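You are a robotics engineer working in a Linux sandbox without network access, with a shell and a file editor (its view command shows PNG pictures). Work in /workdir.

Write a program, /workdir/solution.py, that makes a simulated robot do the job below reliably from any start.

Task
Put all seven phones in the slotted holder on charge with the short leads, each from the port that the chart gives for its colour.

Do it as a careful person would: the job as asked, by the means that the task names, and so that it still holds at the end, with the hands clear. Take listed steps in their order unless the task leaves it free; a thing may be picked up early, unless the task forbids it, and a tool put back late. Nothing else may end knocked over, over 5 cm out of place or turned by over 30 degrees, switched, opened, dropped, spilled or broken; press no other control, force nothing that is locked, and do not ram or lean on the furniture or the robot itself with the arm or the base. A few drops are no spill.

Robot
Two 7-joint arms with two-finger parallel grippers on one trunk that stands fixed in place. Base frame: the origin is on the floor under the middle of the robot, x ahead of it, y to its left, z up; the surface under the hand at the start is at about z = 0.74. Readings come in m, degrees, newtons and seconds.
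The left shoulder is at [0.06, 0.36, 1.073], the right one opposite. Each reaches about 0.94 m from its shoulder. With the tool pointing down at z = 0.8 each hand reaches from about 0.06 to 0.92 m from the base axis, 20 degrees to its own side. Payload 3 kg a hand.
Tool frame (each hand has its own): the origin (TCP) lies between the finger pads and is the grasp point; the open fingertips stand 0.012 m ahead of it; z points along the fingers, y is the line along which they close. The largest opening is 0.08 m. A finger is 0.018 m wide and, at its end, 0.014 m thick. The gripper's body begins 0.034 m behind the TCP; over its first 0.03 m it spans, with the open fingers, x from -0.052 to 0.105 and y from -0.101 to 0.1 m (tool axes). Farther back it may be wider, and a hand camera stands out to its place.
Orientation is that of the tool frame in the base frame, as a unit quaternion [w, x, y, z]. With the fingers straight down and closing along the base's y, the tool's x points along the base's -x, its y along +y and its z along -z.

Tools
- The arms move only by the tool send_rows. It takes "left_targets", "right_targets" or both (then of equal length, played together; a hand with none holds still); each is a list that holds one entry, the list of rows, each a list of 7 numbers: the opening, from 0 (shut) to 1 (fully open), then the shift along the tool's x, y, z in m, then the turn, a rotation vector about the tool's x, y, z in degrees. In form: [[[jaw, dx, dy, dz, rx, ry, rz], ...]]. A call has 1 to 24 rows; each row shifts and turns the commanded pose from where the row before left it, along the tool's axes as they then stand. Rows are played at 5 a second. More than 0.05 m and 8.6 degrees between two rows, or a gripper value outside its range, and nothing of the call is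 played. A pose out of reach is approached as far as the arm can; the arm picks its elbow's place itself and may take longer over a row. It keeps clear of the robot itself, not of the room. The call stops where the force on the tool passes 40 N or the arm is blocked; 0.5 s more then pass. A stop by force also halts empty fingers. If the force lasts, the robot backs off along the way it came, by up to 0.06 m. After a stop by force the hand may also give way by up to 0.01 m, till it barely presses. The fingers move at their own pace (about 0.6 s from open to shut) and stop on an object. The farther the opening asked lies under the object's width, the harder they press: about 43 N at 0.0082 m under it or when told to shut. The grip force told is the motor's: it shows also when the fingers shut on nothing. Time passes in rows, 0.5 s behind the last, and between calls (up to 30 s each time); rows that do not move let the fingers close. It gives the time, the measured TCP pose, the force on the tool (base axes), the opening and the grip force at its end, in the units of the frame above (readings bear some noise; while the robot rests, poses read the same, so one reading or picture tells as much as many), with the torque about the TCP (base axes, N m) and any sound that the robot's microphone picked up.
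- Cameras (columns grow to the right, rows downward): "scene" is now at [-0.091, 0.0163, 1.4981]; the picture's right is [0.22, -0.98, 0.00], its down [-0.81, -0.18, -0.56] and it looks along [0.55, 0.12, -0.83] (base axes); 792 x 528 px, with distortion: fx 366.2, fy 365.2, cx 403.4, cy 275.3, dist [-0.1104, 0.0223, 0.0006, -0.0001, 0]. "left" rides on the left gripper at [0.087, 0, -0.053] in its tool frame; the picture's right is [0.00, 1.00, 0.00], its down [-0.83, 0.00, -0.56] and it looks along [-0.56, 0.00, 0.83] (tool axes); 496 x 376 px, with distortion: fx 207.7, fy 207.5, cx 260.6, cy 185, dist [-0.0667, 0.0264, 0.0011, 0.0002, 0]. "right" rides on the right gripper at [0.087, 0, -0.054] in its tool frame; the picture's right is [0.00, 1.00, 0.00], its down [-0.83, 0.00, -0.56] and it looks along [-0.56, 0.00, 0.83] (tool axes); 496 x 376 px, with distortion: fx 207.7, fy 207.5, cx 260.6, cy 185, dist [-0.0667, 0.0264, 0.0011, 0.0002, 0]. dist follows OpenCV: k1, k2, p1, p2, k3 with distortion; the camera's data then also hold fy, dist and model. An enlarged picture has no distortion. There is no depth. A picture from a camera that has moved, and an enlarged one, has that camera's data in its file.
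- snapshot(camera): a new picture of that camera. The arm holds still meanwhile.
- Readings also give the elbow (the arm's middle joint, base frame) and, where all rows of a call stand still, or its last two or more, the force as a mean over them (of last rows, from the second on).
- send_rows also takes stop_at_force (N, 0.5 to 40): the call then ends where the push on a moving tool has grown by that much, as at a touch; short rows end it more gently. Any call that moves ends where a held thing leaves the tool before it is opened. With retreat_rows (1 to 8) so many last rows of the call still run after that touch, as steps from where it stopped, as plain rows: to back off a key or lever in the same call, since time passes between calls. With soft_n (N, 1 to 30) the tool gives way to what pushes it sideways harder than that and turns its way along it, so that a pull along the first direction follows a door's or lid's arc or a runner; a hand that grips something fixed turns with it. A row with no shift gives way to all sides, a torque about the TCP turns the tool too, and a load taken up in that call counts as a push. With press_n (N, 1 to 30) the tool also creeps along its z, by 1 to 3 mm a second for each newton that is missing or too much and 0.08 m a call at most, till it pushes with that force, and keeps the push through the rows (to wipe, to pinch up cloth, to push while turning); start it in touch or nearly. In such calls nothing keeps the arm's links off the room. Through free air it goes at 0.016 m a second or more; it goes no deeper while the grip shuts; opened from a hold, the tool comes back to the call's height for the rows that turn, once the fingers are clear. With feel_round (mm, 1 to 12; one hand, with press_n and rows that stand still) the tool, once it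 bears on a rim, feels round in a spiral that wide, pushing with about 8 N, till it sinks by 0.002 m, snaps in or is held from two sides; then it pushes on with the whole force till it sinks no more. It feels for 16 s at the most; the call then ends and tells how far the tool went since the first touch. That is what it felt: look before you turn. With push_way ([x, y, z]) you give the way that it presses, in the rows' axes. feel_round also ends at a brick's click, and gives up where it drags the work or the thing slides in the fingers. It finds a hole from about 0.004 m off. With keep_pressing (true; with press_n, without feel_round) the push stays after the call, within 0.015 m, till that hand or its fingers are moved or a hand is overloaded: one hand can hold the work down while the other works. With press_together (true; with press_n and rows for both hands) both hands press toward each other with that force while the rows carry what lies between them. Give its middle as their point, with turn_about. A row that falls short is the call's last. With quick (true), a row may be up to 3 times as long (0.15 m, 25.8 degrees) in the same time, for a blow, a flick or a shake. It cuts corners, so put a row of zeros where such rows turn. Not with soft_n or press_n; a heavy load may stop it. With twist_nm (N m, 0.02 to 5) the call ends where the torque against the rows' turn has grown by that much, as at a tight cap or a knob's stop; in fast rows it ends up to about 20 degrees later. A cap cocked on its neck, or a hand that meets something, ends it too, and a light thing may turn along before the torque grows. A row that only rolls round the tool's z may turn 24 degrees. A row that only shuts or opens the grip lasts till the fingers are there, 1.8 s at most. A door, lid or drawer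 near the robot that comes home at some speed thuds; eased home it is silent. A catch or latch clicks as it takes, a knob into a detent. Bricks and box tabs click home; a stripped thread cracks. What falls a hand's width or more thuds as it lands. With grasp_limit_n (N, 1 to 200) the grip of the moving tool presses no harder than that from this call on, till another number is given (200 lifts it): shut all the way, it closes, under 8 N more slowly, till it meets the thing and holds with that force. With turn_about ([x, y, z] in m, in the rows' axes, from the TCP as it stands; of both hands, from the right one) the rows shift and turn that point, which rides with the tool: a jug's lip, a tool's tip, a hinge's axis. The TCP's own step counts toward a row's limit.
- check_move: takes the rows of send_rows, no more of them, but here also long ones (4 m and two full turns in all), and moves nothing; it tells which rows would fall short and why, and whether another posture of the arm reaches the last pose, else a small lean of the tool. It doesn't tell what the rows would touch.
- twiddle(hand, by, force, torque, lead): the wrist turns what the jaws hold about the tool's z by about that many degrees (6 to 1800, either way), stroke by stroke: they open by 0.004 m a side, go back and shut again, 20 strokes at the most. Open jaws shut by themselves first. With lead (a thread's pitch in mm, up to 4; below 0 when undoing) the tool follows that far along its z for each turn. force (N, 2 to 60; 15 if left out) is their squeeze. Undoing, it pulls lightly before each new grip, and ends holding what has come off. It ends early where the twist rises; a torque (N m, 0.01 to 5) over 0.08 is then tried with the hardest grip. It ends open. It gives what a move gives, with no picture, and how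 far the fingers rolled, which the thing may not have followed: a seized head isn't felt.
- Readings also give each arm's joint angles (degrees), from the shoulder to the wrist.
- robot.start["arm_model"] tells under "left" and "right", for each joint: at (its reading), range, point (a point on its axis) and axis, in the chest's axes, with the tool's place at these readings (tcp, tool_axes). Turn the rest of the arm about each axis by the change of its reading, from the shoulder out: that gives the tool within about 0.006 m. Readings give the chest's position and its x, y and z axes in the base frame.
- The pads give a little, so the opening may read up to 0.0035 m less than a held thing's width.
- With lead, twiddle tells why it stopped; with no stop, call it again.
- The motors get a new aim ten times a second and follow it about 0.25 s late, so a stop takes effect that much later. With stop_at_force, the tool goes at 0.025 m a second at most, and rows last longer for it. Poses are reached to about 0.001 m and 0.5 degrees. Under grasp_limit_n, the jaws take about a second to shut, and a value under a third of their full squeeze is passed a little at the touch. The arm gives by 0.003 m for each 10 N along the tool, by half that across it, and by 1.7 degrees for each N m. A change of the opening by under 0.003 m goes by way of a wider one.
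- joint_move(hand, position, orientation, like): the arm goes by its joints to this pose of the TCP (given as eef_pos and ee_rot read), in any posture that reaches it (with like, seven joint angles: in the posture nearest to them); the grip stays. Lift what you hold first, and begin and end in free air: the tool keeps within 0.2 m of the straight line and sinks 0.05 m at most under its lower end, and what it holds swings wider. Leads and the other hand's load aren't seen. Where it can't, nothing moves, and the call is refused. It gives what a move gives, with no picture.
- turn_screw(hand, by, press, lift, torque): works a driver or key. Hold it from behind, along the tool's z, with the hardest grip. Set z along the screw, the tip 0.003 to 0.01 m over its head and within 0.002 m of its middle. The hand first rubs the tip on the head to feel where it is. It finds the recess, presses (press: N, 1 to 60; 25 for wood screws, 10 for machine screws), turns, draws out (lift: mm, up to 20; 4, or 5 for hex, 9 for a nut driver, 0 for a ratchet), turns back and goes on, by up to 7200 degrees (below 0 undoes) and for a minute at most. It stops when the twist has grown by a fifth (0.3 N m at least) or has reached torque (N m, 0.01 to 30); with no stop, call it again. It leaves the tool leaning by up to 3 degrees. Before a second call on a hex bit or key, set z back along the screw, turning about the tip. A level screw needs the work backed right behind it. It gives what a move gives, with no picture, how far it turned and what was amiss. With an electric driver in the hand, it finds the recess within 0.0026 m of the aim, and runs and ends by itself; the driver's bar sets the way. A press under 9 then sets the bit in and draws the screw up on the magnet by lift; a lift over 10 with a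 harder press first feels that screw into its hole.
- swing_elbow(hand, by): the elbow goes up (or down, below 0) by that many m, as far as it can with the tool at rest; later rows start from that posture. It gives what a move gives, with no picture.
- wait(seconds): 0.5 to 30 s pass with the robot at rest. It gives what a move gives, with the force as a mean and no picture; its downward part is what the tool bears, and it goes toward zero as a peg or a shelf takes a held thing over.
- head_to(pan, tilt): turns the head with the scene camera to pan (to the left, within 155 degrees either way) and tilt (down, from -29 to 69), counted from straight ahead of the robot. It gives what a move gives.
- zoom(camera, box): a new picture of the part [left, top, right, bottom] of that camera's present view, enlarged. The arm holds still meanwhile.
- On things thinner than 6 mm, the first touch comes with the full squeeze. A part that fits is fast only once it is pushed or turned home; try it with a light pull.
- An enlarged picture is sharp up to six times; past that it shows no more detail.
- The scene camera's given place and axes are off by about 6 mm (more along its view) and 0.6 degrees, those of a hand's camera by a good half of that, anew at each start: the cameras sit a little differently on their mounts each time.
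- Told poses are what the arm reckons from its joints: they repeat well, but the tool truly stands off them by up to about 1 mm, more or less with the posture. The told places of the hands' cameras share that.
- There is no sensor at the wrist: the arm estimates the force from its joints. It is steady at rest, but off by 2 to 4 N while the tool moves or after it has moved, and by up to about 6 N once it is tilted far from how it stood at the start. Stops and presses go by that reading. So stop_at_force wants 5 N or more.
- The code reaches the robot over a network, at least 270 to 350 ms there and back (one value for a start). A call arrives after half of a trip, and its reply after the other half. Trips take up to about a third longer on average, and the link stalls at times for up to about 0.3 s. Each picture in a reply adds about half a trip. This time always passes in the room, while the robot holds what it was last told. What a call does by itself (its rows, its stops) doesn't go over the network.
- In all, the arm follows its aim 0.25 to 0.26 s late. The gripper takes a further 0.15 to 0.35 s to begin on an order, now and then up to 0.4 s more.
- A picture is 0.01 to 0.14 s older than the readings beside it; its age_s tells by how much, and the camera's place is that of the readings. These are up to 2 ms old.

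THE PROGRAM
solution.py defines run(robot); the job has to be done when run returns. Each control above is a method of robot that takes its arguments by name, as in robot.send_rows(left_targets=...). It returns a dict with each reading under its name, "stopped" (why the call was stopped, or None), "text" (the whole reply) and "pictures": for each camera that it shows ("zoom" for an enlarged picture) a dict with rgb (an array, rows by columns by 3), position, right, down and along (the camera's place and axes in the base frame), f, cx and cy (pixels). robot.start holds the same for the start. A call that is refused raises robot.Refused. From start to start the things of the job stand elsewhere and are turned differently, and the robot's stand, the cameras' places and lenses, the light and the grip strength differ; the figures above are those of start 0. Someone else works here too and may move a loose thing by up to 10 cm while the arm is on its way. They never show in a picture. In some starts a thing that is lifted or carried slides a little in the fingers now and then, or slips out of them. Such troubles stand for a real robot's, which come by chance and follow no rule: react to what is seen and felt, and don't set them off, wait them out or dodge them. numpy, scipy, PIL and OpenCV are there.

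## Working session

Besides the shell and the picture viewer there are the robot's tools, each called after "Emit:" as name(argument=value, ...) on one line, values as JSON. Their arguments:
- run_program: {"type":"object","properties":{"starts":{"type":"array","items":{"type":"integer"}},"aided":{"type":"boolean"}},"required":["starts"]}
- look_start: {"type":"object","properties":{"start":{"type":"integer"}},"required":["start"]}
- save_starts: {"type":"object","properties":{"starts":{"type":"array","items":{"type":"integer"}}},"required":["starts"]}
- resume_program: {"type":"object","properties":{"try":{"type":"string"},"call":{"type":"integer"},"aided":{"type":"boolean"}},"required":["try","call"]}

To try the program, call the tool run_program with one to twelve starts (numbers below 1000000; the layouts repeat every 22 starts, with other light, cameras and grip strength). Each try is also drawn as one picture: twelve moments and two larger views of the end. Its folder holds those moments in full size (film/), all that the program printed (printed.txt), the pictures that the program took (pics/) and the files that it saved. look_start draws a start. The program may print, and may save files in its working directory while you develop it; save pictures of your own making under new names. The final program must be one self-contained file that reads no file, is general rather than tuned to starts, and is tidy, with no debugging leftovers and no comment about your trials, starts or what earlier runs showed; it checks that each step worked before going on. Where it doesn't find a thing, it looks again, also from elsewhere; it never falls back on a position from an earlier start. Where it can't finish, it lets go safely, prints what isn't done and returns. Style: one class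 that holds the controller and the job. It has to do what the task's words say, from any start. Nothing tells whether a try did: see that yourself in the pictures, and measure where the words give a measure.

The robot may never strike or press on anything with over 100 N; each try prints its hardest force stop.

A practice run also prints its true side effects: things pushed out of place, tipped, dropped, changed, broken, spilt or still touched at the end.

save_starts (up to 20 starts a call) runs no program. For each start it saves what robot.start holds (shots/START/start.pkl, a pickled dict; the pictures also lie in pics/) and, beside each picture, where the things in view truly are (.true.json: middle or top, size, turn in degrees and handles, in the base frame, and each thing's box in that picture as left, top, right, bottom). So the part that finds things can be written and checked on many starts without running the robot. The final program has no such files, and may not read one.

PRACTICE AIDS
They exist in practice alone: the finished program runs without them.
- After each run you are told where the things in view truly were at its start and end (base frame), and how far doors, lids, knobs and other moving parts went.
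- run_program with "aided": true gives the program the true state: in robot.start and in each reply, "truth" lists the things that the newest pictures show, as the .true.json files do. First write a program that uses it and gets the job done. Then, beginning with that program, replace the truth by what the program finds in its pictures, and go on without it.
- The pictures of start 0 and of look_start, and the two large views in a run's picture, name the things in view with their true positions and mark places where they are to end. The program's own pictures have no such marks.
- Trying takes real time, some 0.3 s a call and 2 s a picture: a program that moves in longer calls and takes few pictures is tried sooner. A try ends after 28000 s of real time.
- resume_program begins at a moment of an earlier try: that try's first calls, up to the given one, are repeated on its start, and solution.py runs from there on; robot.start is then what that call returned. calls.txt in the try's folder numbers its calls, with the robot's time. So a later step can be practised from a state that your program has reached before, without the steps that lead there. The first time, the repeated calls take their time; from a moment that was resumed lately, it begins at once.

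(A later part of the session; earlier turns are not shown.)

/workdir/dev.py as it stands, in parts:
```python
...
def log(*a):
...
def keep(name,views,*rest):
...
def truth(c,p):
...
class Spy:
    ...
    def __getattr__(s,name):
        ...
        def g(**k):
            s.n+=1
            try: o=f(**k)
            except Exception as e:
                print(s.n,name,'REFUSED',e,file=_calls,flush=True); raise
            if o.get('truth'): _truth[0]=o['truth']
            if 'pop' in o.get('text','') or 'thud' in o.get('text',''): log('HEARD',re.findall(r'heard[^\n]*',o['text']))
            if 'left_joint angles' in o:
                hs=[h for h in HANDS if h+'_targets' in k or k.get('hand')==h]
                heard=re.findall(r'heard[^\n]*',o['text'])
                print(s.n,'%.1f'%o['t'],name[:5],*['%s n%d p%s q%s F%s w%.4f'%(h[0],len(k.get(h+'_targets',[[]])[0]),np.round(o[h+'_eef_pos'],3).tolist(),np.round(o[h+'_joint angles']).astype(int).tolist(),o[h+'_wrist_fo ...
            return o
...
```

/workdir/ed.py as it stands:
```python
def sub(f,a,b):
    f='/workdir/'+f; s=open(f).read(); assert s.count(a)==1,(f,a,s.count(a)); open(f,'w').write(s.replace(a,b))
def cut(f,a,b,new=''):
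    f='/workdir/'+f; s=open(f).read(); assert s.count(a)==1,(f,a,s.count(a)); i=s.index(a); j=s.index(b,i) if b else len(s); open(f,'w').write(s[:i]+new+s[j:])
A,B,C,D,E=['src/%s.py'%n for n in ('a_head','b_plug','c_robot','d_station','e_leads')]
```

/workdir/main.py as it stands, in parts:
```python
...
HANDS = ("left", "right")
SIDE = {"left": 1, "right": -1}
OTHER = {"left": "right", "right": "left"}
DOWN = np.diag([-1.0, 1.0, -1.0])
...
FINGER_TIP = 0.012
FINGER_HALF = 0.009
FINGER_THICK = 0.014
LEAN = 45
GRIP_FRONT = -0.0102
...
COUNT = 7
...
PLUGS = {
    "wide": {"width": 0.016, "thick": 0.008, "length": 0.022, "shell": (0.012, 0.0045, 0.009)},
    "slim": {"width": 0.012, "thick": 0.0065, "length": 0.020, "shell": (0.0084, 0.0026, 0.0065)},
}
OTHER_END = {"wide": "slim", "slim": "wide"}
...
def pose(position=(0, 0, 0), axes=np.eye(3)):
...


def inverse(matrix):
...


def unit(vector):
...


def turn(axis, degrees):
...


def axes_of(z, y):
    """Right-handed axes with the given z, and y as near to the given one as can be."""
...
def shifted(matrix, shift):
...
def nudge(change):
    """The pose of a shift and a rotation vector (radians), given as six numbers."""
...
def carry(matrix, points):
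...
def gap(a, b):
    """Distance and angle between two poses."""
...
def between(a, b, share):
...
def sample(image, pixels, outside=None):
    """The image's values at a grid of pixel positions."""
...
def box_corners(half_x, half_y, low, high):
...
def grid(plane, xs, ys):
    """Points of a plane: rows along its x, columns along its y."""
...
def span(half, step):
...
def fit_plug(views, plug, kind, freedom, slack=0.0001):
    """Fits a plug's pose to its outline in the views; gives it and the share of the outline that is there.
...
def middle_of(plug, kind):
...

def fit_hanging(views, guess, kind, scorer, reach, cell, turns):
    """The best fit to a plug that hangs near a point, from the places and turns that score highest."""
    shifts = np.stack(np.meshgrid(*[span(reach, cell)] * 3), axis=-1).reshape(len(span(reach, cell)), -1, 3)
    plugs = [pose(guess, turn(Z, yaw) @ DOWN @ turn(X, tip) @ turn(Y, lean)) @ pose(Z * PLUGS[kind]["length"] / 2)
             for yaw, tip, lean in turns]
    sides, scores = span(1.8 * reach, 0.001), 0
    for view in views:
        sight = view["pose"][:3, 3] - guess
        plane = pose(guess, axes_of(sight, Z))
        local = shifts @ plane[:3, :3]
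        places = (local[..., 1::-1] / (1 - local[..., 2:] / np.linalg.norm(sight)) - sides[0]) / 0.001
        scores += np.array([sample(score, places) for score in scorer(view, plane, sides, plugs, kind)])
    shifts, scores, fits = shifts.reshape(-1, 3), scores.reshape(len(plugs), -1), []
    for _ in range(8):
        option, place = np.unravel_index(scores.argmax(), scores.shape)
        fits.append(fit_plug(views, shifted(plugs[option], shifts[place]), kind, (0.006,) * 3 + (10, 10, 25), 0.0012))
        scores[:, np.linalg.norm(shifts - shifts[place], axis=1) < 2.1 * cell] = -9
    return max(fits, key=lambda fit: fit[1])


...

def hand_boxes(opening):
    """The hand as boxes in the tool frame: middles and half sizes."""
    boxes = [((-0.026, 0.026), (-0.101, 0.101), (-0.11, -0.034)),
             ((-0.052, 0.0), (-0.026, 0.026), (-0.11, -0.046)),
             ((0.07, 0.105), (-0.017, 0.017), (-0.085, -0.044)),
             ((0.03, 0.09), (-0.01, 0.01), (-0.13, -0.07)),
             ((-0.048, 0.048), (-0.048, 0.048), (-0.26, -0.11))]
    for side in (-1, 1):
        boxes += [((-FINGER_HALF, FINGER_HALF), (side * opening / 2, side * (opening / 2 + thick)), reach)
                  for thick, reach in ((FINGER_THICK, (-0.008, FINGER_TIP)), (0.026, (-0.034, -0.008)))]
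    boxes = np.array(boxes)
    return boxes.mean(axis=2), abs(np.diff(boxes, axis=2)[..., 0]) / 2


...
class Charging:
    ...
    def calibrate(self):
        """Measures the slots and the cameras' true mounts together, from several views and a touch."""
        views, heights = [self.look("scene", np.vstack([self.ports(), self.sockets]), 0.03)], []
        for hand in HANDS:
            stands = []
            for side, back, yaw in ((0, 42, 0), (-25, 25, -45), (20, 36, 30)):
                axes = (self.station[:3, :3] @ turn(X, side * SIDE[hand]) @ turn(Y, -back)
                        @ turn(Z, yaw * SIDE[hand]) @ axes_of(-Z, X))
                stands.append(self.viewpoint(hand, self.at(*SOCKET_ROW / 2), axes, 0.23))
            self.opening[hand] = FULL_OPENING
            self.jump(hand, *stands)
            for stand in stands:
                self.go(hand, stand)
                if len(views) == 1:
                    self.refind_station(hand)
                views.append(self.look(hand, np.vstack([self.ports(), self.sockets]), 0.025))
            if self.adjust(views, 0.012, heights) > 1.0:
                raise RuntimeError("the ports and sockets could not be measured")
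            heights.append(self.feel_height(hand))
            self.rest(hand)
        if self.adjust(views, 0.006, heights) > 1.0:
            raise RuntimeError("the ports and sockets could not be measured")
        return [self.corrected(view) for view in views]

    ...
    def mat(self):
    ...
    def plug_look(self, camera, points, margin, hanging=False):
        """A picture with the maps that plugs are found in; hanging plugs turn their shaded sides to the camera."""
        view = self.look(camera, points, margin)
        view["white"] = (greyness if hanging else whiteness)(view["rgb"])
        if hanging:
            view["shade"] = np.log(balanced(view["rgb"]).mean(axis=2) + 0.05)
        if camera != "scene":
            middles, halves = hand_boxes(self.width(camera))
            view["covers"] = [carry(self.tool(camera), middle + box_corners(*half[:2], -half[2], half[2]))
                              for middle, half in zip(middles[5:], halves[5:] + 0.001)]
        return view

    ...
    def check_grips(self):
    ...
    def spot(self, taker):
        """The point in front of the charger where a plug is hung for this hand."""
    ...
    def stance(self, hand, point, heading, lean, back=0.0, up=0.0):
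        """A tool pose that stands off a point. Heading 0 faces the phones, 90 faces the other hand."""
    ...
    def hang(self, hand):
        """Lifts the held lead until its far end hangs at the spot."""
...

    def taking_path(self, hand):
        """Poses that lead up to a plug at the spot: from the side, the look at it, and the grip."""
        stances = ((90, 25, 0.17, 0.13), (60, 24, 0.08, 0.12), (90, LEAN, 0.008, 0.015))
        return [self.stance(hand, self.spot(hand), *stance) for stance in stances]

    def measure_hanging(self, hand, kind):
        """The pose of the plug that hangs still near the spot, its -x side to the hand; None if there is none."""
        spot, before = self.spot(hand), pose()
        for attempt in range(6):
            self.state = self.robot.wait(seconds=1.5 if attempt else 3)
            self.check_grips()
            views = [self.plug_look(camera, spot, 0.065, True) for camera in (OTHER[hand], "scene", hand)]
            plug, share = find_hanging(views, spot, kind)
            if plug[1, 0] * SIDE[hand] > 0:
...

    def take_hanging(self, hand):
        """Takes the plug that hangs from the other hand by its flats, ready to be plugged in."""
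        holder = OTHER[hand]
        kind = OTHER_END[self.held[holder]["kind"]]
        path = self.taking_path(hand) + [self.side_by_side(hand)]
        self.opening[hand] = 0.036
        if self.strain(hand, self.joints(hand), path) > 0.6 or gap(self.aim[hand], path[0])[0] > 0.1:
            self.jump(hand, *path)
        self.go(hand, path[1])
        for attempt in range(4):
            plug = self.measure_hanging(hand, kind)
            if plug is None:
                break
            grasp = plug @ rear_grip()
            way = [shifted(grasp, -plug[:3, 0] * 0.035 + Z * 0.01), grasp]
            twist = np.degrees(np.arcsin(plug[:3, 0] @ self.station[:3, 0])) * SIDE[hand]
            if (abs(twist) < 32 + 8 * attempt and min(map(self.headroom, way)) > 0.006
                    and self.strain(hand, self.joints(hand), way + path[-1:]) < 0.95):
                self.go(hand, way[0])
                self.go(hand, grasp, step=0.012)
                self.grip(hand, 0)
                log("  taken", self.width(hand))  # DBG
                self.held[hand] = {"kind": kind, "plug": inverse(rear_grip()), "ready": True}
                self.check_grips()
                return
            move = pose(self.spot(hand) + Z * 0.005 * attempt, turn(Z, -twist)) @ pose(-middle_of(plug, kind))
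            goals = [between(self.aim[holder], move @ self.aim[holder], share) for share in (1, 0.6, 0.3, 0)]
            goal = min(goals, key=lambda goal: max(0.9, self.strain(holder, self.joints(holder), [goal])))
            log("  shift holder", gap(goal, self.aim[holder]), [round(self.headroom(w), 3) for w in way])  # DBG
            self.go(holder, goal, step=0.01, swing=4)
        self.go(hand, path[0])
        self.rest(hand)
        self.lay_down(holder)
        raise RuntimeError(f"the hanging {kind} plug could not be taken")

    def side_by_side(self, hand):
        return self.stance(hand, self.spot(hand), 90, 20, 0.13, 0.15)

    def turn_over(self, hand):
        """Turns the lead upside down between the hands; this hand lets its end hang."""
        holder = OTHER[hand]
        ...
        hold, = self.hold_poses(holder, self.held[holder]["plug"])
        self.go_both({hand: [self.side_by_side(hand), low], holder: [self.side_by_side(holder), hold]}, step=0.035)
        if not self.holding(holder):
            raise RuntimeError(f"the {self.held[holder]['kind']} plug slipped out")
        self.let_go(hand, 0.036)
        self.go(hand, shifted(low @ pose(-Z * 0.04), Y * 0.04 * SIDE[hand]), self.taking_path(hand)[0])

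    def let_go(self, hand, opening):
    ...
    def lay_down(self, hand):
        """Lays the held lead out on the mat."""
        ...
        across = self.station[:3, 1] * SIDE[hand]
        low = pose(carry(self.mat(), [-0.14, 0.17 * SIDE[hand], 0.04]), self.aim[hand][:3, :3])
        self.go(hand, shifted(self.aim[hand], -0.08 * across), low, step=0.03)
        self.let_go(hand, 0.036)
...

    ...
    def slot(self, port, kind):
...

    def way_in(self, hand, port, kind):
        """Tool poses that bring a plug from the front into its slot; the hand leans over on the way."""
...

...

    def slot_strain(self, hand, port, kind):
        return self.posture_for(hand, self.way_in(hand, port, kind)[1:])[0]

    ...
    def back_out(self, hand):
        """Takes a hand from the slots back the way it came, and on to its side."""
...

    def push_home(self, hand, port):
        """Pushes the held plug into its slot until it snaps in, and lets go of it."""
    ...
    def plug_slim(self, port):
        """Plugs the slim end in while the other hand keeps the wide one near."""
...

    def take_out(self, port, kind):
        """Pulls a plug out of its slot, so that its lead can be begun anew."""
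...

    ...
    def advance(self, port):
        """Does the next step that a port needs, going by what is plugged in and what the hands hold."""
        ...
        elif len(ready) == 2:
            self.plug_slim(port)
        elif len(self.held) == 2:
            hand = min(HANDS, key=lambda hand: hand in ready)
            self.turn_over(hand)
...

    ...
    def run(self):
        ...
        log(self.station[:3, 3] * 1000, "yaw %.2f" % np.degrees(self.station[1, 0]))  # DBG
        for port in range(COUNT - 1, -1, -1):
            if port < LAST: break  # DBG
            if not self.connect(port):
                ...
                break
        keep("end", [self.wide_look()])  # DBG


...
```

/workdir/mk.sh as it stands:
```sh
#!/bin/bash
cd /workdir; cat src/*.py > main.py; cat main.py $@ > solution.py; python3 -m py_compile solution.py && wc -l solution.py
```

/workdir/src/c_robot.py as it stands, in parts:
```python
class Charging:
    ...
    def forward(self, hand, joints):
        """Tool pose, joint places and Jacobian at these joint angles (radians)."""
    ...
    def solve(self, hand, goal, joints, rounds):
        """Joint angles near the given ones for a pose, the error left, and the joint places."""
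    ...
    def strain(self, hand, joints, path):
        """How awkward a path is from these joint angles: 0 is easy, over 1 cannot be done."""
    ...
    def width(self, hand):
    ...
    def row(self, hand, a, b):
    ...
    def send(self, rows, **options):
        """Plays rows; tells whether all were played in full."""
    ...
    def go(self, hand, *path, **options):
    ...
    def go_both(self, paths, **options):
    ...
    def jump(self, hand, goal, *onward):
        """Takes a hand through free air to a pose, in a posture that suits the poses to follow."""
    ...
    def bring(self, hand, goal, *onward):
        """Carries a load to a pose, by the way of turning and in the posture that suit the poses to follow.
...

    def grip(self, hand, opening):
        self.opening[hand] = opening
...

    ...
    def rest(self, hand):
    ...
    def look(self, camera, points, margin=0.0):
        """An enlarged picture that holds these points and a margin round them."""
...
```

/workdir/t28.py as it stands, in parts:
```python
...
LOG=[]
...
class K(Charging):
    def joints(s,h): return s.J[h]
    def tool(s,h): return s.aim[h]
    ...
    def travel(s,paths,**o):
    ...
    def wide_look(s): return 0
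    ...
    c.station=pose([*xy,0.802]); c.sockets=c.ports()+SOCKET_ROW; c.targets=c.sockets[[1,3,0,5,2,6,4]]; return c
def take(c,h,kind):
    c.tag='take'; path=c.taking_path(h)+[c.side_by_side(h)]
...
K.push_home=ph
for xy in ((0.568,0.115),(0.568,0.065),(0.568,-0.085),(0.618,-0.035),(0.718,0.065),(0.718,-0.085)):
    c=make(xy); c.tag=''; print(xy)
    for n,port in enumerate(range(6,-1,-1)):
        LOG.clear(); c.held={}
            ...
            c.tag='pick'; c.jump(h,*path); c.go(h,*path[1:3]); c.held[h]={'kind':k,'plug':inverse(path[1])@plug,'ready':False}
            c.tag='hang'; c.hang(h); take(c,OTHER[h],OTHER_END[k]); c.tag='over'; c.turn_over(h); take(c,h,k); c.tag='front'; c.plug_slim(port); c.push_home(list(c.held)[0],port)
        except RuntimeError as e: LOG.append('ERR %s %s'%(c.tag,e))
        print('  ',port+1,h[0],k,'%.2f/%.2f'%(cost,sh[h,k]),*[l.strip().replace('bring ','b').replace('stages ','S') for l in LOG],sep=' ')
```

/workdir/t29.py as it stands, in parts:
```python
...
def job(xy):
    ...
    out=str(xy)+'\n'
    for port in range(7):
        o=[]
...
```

View /workdir/viz/a.png

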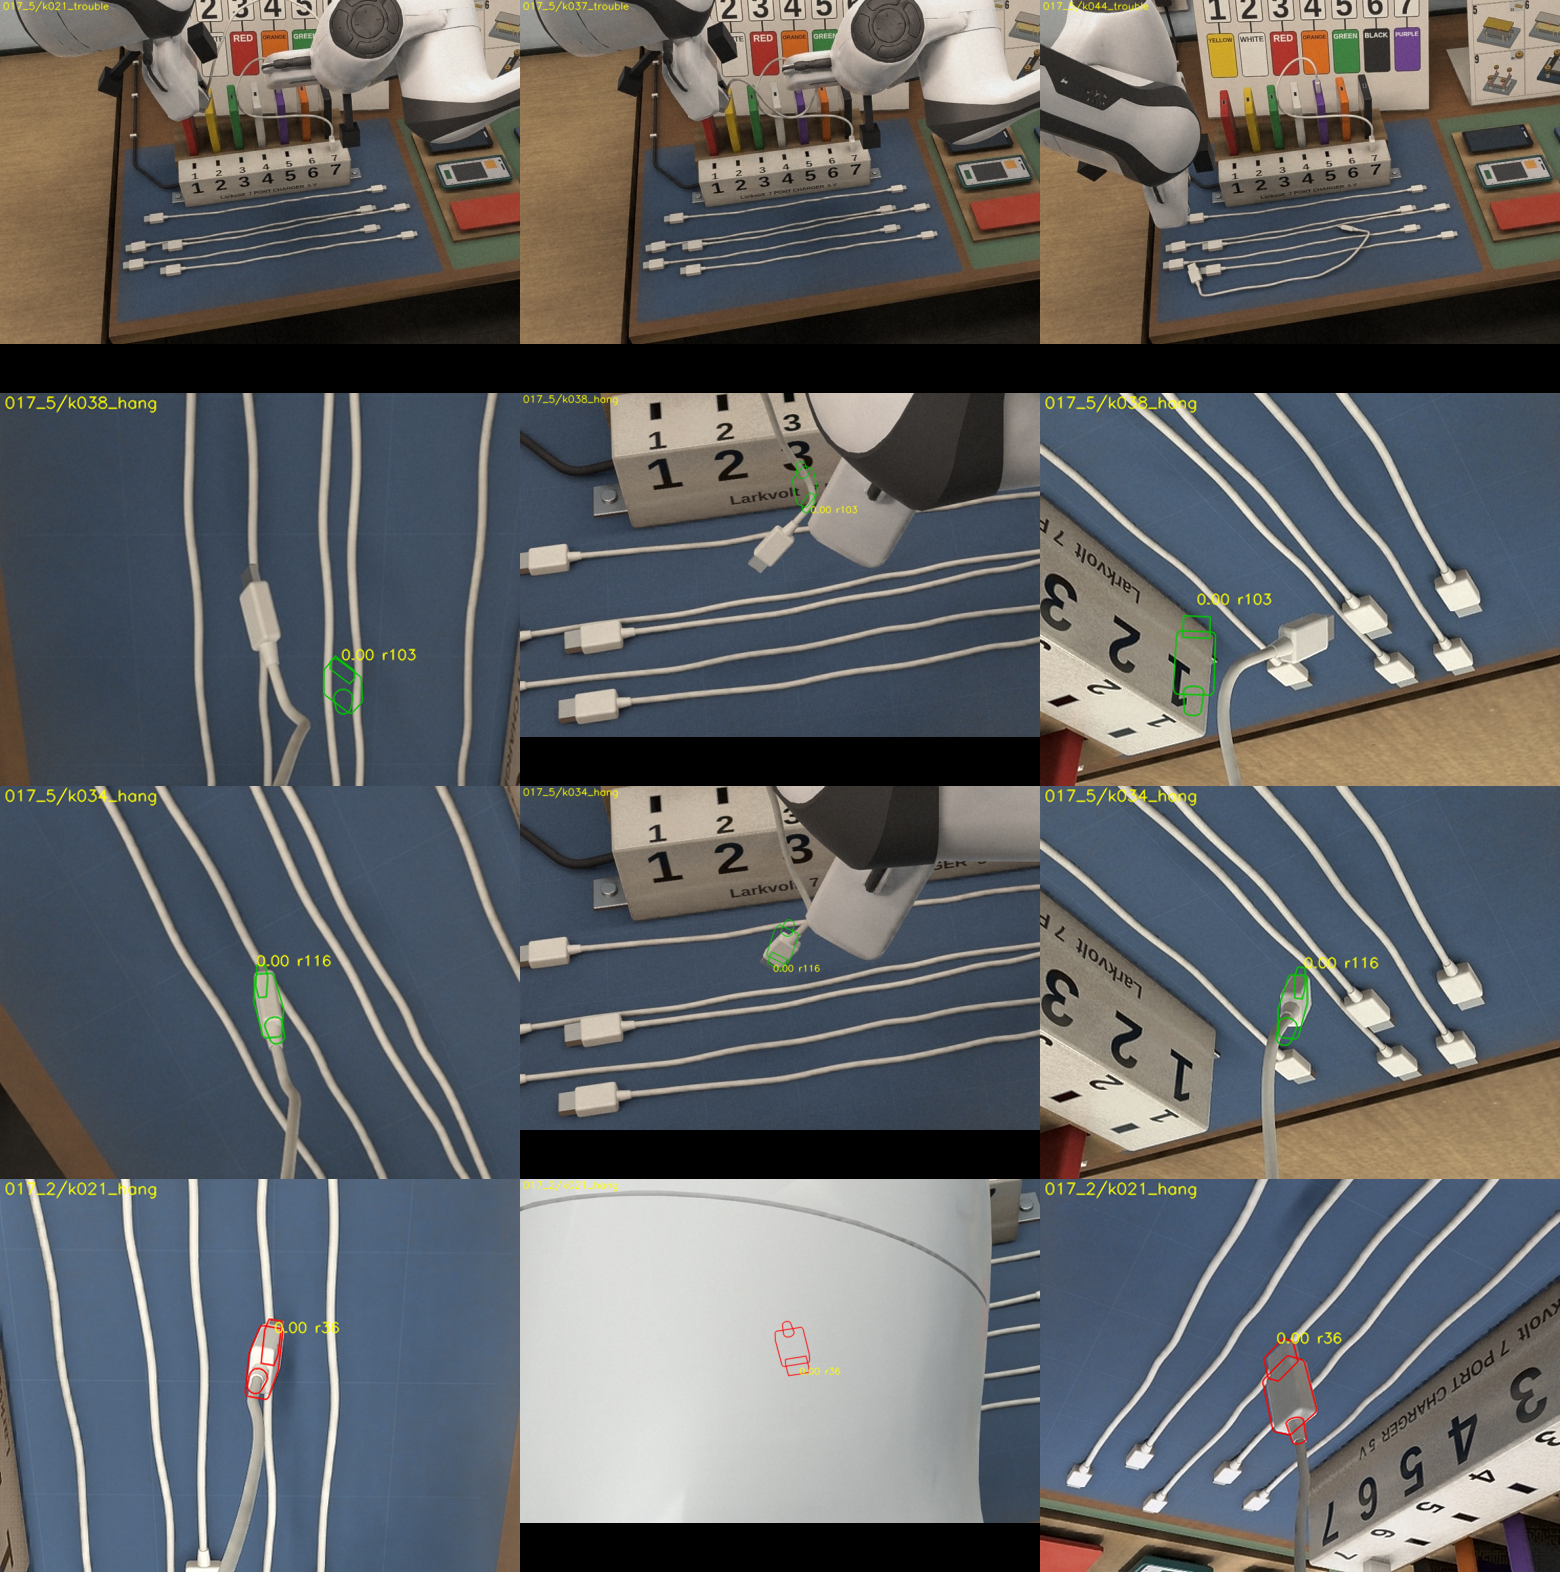

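```bash
cd /workdir && cat > p2.py <<'EOF'
from ed import *
sub(A,'LEAN = 45','LEAN = 49')
cut(B,'def fit_hanging(views','def hand_boxes','''def search_plug(views, plugs, shifts, kind, scorer, freedom):
    """The best fit to a plug, from those of the poses and of a grid of shifts that score highest."""
    middle, cell = middle_of(plugs[0], kind), np.linalg.norm(shifts[0, 1] - shifts[0, 0])
    sides, scores = span(1.05 * np.linalg.norm(shifts[0, 0]), 0.001), 0
    for view in views:
        sight = view["pose"][:3, 3] - middle
        plane = pose(middle, axes_of(sight, Z))
        local = shifts @ plane[:3, :3]
        places = (local[..., 1::-1] / (1 - local[..., 2:] / np.linalg.norm(sight)) - sides[0]) / 0.001
        scores += np.array([sample(score, places) for score in scorer(view, plane, sides, plugs, kind)])
    shifts, scores, fits = shifts.reshape(-1, 3), scores.reshape(len(plugs), -1), []
    for _ in range(6):
        option, place = np.unravel_index(scores.argmax(), scores.shape)
        slack = 0.0012 if len(views) > 1 else 0.0003
        fits.append(fit_plug(views, shifted(plugs[option], shifts[place]), kind, freedom, slack))
        scores[:, np.linalg.norm(shifts - shifts[place], axis=1) < 2.1 * cell] = -9
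    return max(fits, key=lambda fit: fit[1])


def turned(plug, kind, turns):
    """A plug's pose, turned about its middle: about its z, then its x, then its y."""
    pivot = pose(-Z * PLUGS[kind]["length"] / 2)
    return [plug @ pivot @ pose(axes=turn(Z, yaw) @ turn(X, tip) @ turn(Y, lean)) @ inverse(pivot)
            for yaw, tip, lean in turns]


def find_hanging(views, point, kind):
    """The plug that hangs with its middle near a point: its pose and the share of its outline seen."""
    tilts = ((0, 0), (18, 0), (-18, 0), (0, 20), (0, -20), (0, 42), (0, -42))
    stages = ((area_scores, 0.046, 0.002, [(yaw, *tilt) for yaw in range(0, 180, 30) for tilt in tilts]),
              (edge_scores, 0.007, 0.001, itertools.product(range(0, 180, 18), (-11, 0, 11), (-11, 0, 11))))
    best = (pose(point - Z * PLUGS[kind]["length"] / 2, DOWN), 0.0)
    for scorer, reach, cell, turns in stages:
        shifts = np.stack(np.meshgrid(*[span(reach, cell)] * 3), axis=-1).reshape(len(span(reach, cell)), -1, 3)
        found = search_plug(views, turned(best[0], kind, turns), shifts, kind, scorer, (0.006,) * 3 + (10, 10, 25))
        best = max(best, found, key=lambda fit: fit[1])
    return best


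def find_held(view, guess, kind):
    """A plug that may have slid between the pads that hold its flats: its pose and the share seen."""
    shifts = grid(pose(axes=guess[:3, :3] @ turn(X, 90)), span(0.009, 0.001), span(0.009, 0.001))
    plugs = turned(guess, kind, [(0, 0, lean) for lean in range(-36, 37, 6)])
    return search_plug([view], plugs, shifts, kind, edge_scores, (0.008, 0.0001, 0.008, 1, 30, 1))


def rear_grip(lean=LEAN):
    """Tool pose in a plug's frame for a grip on its flats from behind, the hand leaning to its -x side."""
    axes = axes_of(turn(Y, lean) @ Z, -Y)
    corner = GRIP_FRONT - FINGER_HALF * np.sin(np.radians(lean))
    return pose(Z * corner - axes[:, 2] * FINGER_TIP, axes)


def fit_to_insert(plug):
    """Whether a plug that sits like this in the tool's frame can be pushed into a slot."""
    lean = np.degrees(np.arctan2(plug[0, 2], plug[2, 2]))
    corner = carry(inverse(plug), [FINGER_HALF, 0, FINGER_TIP])
    return LEAN - 24 < lean < LEAN + 16 and corner[2] < -0.003


''')
cut(E,'''        if camera != "scene":
            middles''','        return view','''        view["covers"] = []
        for hand in HANDS:
            for middle, half in zip(*(part[5:] for part in hand_boxes(self.width(hand)))):
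                finger = carry(self.tool(hand), middle + box_corners(*half[:2], -half[2], half[2]) * 1.1)
                local = carry(inverse(view["pose"]), [finger.mean(axis=0), np.atleast_2d(points)[0]])
                if local[0, 2] > 0.04 and np.linalg.norm(local[0]) < np.linalg.norm(local[1]):
                    view["covers"].append(finger)
''')
cut(E,'    def taking_path(self, hand):','    def measure_hanging','''    def lookout(self, hand):
        """Where a hand looks at the plug that hangs for it."""
        return self.stance(hand, self.spot(hand), 90, 25, 0.12, 0.125)

''')
cut(E,'    def take_hanging(self, hand):','    def side_by_side','''    def take_hanging(self, hand):
        """Takes the plug that hangs from the other hand by its flats.

        The fingers turn a slightly twisted plug as they close. The hand leans far enough to miss the cable.
        """
        holder = OTHER[hand]
        kind = OTHER_END[self.held[holder]["kind"]]
        path = [self.lookout(hand), self.stance(hand, self.spot(hand), 90, LEAN, 0.008, 0.015), self.side_by_side(hand)]
        self.opening[hand] = 0.036
        if self.strain(hand, self.joints(hand), path) > 0.7 or gap(self.aim[hand], path[0])[0] > 0.01:
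            self.jump(hand, *path)
        self.grip(hand, 0.036) if abs(self.width(hand) - 0.036) > 0.003 else None
        for attempt in range(4):
            plug = self.measure_hanging(hand, kind)
            if plug is None:
                break
            twist = np.degrees(np.arcsin(unit(plug[:3, 0] * [1, 1, 0]) @ self.station[:3, 0])) * SIDE[hand]
            kink = np.degrees(np.arcsin(plug[2, 0]))
            grip = rear_grip(np.clip(LEAN + np.clip(kink, -1, 18) - kink, LEAN - 20, 90))
            grasp = plug @ pose(axes=turn(Z, np.clip(twist, -14, 14))) @ grip
            way = [shifted(grasp, Z * 0.01 - plug[:3, 0] * 0.035), grasp]
            room = min(map(self.headroom, way))
            if abs(twist) < 40 + 8 * attempt and room > 0.004 and self.strain(hand, self.joints(hand), way) < 0.95:
                self.go(hand, way[0], swing=6)
                self.go(hand, grasp, step=0.012)
                self.grip(hand, 0)
                log("  taken", self.width(hand), "kink %.0f" % kink)  # DBG
                self.held[hand] = {"kind": kind, "plug": inverse(grip), "ready": fit_to_insert(inverse(grip))}
                self.check_grips()
                return
            place = self.spot(hand) + Z * np.clip(kink - 18, 0, 40) * 0.0015 + [-0.008 * attempt, 0, 0.008 * attempt]
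            move = pose(place, turn(Z, -twist)) @ pose(-middle_of(plug, kind))
            goals = [between(self.aim[holder], move @ self.aim[holder], share) for share in (1, 0.6, 0.3, 0)]
            goal = min(goals, key=lambda goal: max(0.9, self.strain(holder, self.joints(holder), [goal])))
            log("  shift holder", gap(goal, self.aim[holder]), round(room, 3))  # DBG
            self.go(holder, shifted(goal, Z * 0.015), goal, step=0.01, swing=5)
        self.rest(hand)
        self.lay_down(holder)
        raise RuntimeError(f"the hanging {kind} plug could not be taken")

''')
sub(E,'''        self.grip(hand, 0.036) if abs(self.width(hand) - 0.036) > 0.003 else None
''','')
sub(E,'''        self.go_both({hand: [self.side_by_side(hand), low], holder: [self.side_by_side(holder), hold]}, step=0.035)
''','''        self.carry_both({hand: [self.side_by_side(hand), low], holder: [self.side_by_side(holder), hold]})
''')
sub(E,'self.taking_path(hand)[0])','self.lookout(hand))')
sub(E,'low = pose(carry(self.mat(), [-0.14, 0.17 * SIDE[hand], 0.04]), self.aim[hand][:3, :3])','low = pose(carry(self.mat(), [-0.19, 0.17 * SIDE[hand], 0.04]), self.aim[hand][:3, :3])')
sub(E,'self.go(hand, shifted(self.aim[hand], -0.08 * across), low, step=0.03)','self.go(hand, shifted(self.aim[hand], -0.08 * across - X * 0.05), low, step=0.03)')
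sub(C,'    def grip(self, hand, opening):','''    def carry_both(self, paths):
        """Takes both hands along their lists of poses with a lead between them, each in a posture that suits."""
        for hand, path in paths.items():
            if self.strain(hand, self.joints(hand), path) > 0.9:
                self.bring(hand, self.aim[hand], *path)
        self.go_both(paths, step=0.035)

    def grip(self, hand, opening):''')
cut(E,'    def way_in(self, hand, port, kind):','    def slot_strain','''    def way_in(self, hand, port, kind, plug=None):
        """Tool poses that bring a plug from the front into its slot; the hand leans over on the way."""
        grip = rear_grip() if plug is None else inverse(plug)
        seated = pose(self.slot(port, kind), self.station[:3, :3] @ axes_of(-Z, -Y)) @ grip
        shifts = {"wide": ([-0.06, 0, 0.06], [-0.02, 0, 0.026], [0, 0, 0.018]),
                  "slim": ([-0.09, 0, 0.07], [-0.02, 0, 0.035], [0, 0, 0.016])}[kind]
        far, near, above = (shifted(seated, self.station[:3, :3] @ shift) for shift in shifts)
        return [self.stance(hand, far[:3, 3], 0, 5, 0.03, 0.04), far, near, above, seated]

    def escort(self, hand, port):
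        """Where a hand holds the wide plug while the other one plugs in the slim one."""
        return self.stance(hand, self.targets[port] + self.station[:3, :3] @ [-0.12, 0, 0.11], 90, 20, 0.19)

    def onlooker(self, hand, port, kind):
        """Where a hand sees the flats of the plug that the other one has brought before its slot."""
        far = self.way_in(hand, port, kind)[1]
        return self.stance(hand, far[:3, 3] + self.station[:3, :3] @ [-0.04, 0, 0.075], 90, 20, 0.19)

    def inspect(self, hand):
        """Measures how a plug sits in the fingers, with the other hand's camera."""
        self.check_grips()
        load = self.held[hand]
        guess = self.tool(hand) @ load["plug"]
        view = self.plug_look(OTHER[hand], middle_of(guess, load["kind"]), 0.03, True)
        plug, share = find_held(view, guess, load["kind"])
        log("  inspect", hand, load["kind"], "%.2f" % share, (middle_of(plug, load["kind"]) - middle_of(guess, load["kind"])) * 1000, "tilt %.0f" % np.degrees(plug[0, 2]))  # DBG
        truth(self, middle_of(guess, load["kind"]))  # DBG
        keep("inspect", [view], plug, load["kind"], guess)  # DBG
        if share > 0.5:
            load["plug"] = inverse(self.tool(hand)) @ plug
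            load["ready"] = fit_to_insert(load["plug"])
        if not load["ready"]:
            raise RuntimeError(f"the {load['kind']} plug has slid in the fingers")

''')
cut(E,'    def push_home(self, hand, port):','    def take_out','''    def press_in(self, hand, above, seated):
        """Lowers a plug on its slot and feels for the hole if need be; tells whether it snapped in."""
        kind = self.held[hand]["kind"]
        keep("hover", [self.look(hand, seated[:3, 3] - Z * 0.012, 0.025), self.wide_look()])  # DBG
        truth(self, middle_of(self.tool(hand) @ self.held[hand]["plug"], kind))  # DBG
        self.travel({hand: [shifted(seated, Z * -0.004)]}, step=0.003, stop_at_force=8)
        log("  touch", hand, kind, (self.tool(hand) - seated)[:3, 3] * 1000, "snap" in self.state["text"])  # DBG
        if "snap" not in self.state["text"]:
            down = (self.tool(hand)[:3, :3].T @ -Z).tolist()
            self.send({hand: [self.row(hand, pose(), pose())] * 3}, press_n=15, feel_round=3.5, push_way=down)
            self.aim[hand] = self.tool(hand)
            log("  felt", (self.tool(hand) - seated)[:3, 3] * 1000, "snap" in self.state["text"], (self.state["stopped"] or "")[30:70])  # DBG
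        if "snap" in self.state["text"]:
            return True
        self.go(hand, above, step=0.01)
        return False

    def push_home(self, hand, port):
        """Pushes the held plug into its slot until it snaps in, and lets go of it."""
        load, other = self.held[hand], OTHER[hand]
        kind = load["kind"]
        front, far, near, above, seated = self.way_in(hand, port, kind, load["plug"])
        onlooker = self.onlooker(other, port, kind)
        if other in self.held:
            self.carry_both({hand: [self.side_by_side(hand), self.stance(hand, front[:3, 3], 45, 15)],
                             other: [self.side_by_side(other), onlooker]})
        else:
            self.jump(other, onlooker)
        self.bring(hand, front)
        self.trail[hand] = self.bring(hand, far, seated)
        for _ in range(3):
            self.inspect(hand)
            _, _, near, above, seated = self.way_in(hand, port, kind, load["plug"])
            escorted = {other: [self.escort(other, port)]} if other in self.held else {}
            self.go_both({hand: [near, above], **escorted}, step=0.03)
            self.check_grips()
            if self.press_in(hand, above, seated):
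                self.seated.add((port, kind))
                self.let_go(hand, 0.016)
                self.go(hand, self.aim[hand] @ pose(-Z * 0.04), shifted(far, Z * 0.01))
                self.back_out(hand)
                return
            self.go_both({hand: [near, far], other: [onlooker]}, step=0.03)
        load["ready"] = False
        raise RuntimeError(f"the {kind} plug did not go in")

''')
sub(E,'''            self.plug_slim(port)
''','''            self.push_home(min(ready, key=lambda hand: self.held[hand]["kind"]), port)
''')
sub(E,'hand = min(HANDS, key=lambda hand: hand in ready)','hand = min(self.held, key=lambda hand: hand in ready)')
sub(E,'''        for port in range(COUNT - 1, -1, -1):
            if port < LAST: break  # DBG''','''        for port in range(COUNT):
            if port >= LAST: break  # DBG''')
sub(E,'''        keep("end",''','''        for hand in HANDS:
            self.rest(hand)
        keep("end",''')
sub('dev.py','LAST=5','LAST=3')
sub('dev.py','''            s.n+=1
''','''            s.n+=1; c=_c[0]; pred={}
            if name=='send_rows' and 'press_n' not in k:
                for h in HANDS:
                    if h+'_targets' in k and len(k[h+'_targets'][0])>1:
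                        q=c.joints(h); T=c.forward(h,q)[0]; big=0; low=99
                        for r in k[h+'_targets'][0]:
                            T=T@nudge(np.r_[r[1:4],np.radians(r[4:])]); q2=c.solve(h,T,q,8)[0]; big=max(big,np.degrees(abs(q2-q).max())); q=q2; low=min(low,abs(np.degrees(q[5])))
                        pred[h]=(q,big,low)
''')
sub('dev.py','''                heard=re.findall''','''                for h,(q,big,low) in pred.items():
                    off=abs(np.degrees(q)-o[h+'_joint angles']).max()
                    if off>35 and not o['stopped']: log('  DRIFT',h,'%.0f'%off,np.degrees(q).round(),np.round(o[h+'_joint angles']),'step %.0f q6 %.0f'%(big,low))
                heard=['(%.0f %.0f)'%p[1:] for p in pred.values()]+re.findall''')
EOF
python3 p2.py && ./mk.sh dev.py && python3 - <<'EOF'
s=open('/workdir/t28.py').read()
a=s.index('def take('); b=s.index('for xy in')
s=s[:a]+'''K.inspect=lambda s,h:0
def press(s,h,a,seated): s.go(h,seated); return True
K.press_in=press
K.measure_hanging=lambda s,h,k:pose(s.spot(h)-Z*.01,turn(Z,-90*SIDE[h]+(24*SIDE[h] if s.held[OTHER[h]]['ready'] else 0))@axes_of(-Z,-Y))
K.width=lambda s,h:.007
'''+s[b:]
s=s.replace("c.tag='hang'; c.hang(h); take(c,OTHER[h],OTHER_END[k]); c.tag='over'; c.turn_over(h); take(c,h,k); c.tag='front'; c.plug_slim(port); c.push_home(list(c.held)[0],port)","""for c.tag in 'hang','over','slim','wide': c.advance(port)""").replace("range(6,-1,-1)","range(7)").replace("for l in LOG]","for l in LOG if not l.startswith(('step','  taken'))]")
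open('/workdir/t28.py','w').write(s)
EOF
time python3 t28.py
```

```text
1544 solution.py
(0.568, 0.115)
   1 r slim 1.83/1.43 j:hang3 bright 0.68 1 bleft 0.79 S4
   2 l wide 1.83/1.43 j:pick4 over:l0.78 bright 0.76 S4 bleft 0.76 S2
   3 l wide 2.16/1.76 over:l0.73 bright 0.67 S1 bleft 0.80 S2 wide:l0.72 wide:l0.72 wide:l0.74
   4 l wide 2.00/1.60 bright 0.77 S4 bleft 0.88 S4 wide:l0.76 wide:l0.75 wide:l0.77
   5 l wide 2.31/1.91 bright 0.72 S1 bleft 0.91 S4 wide:l0.79 wide:l0.77 wide:l0.80
   6 l wide 2.11/1.71 bright 0.76 S4 bleft 0.93 S4 wide:l0.81 wide:l0.79 wide:l0.81
   7 l wide 2.38/1.98 bright 0.77 S4 bleft 0.95 S4 wide:l0.82 wide:l0.79 wide:l0.82
(0.568, 0.065)
   1 r slim 1.86/1.46 j:hang3 bright 0.70 1 slim:r0.70 bleft 0.81 S4 wide:l0.71
   2 l wide 1.94/1.54 j:pick3 bright 0.77 S4 bleft 0.81 S2 wide:l0.74 wide:l0.73 wide:l0.75
   3 l wide 2.27/1.87 bright 0.67 1 bleft 0.89 S4 wide:l0.77 wide:l0.76 wide:l0.78
   4 l wide 2.08/1.68 bright 0.75 S4 bleft 0.92 S4 wide:l0.80 wide:l0.78 wide:l0.80
   5 l wide 2.37/1.97 bright 0.76 S4 bleft 0.94 S4 wide:l0.81 wide:l0.79 wide:l0.82
   6 l wide 2.13/1.73 bright 0.73 S4 bleft 0.95 S4 wide:l0.82 wide:l0.79 wide:l0.82
   7 l wide 2.38/1.98 bright 0.76 S4 bleft 0.93 S3 wide:l0.82 wide:l0.79 wide:l0.82
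(0.568, -0.085)
   1 l wide 2.11/1.71 j:hang3 bright 0.73 S3 bleft 0.94 S4 wide:l0.81 wide:l0.79 wide:l0.82
   2 l wide 2.13/1.73 j:hang3 bright 0.77 S6 bleft 0.95 S4 wide:l0.82 wide:l0.79 wide:l0.82
   3 l wide 2.38/1.98 j:hang3 bright 0.74 S3 bleft 0.93 S3 wide:l0.82 wide:l0.79 wide:l0.82
   4 l wide 2.12/1.72 j:hang3 bright 0.62 S3 bleft 0.94 S4 wide:l0.81 wide:l0.78 wide:l0.82
   5 l wide 2.34/1.94 j:hang3 bright 0.73 S4 bleft 0.91 S3 wide:l0.79 wide:l0.76 wide:l0.80
   6 l wide 2.05/1.65 j:hang3 bright 0.57 S3 bleft 0.88 S3 wide:l0.77 wide:l0.74 wide:l0.78
   7 l wide 2.24/1.84 j:hang3 bright 0.67 S3 bleft 0.86 S3 wide:l0.74 wide:l0.70 wide:l0.75
(0.618, -0.035)
   1 l wide 1.86/1.46 bright 0.66 S4 bleft 0.81 S4
   2 l wide 1.90/1.50 bright 0.66 S5 bleft 0.83 S4 wide:l0.70 wide:l0.71
   3 l wide 2.17/1.77 bright 0.67 S4 bleft 0.84 S4 wide:l0.71 wide:l0.72
   4 l wide 1.93/1.53 bright 0.61 S5 bleft 0.85 S4 wide:l0.71 wide:l0.72
   5 l wide 2.17/1.77 bright 0.66 S4 bleft 0.84 S4 wide:l0.71 wide:l0.72
   6 l wide 1.90/1.50 bright 0.59 S5 bleft 0.83 S4 wide:l0.71
   7 l wide 2.12/1.72 bright 0.64 S5 bleft 0.79 S3
(0.718, 0.065)
   1 l wide 1.80/1.40 bright 0.37 S2 bleft 0.68 S5
   2 l wide 1.80/1.40 bright 0.60 1 bleft 0.68 S4
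   3 l wide 2.05/1.65 bright 0.81 1 slim:r0.81 bright 0.62 S1 bleft 0.70 S4
   4 l wide 1.80/1.40 bleft 0.72 S4
   5 l wide 2.05/1.65 bright 0.64 1 bleft 0.74 S4
   6 l wide 1.80/1.40 bleft 0.77 S4
   7 l wide 2.05/1.65 bleft 0.76 S3
(0.718, -0.085)
   1 l wide 1.80/1.40 bleft 0.74 S4
   2 l wide 1.80/1.40 bleft 0.77 S4
   3 l wide 2.05/1.65 bleft 0.76 S3
   4 l wide 1.80/1.40 bright 0.49 S3 bleft 0.74 S3
   5 l wide 2.05/1.65 bleft 0.68 S2
   6 l wide 1.80/1.40 bright 0.45 S3 bleft 0.59 S2
   7 l wide 2.05/1.65 bleft 0.49 S1
real	0m53.650s
user	0m53.702s
sys	0m0.068s
```

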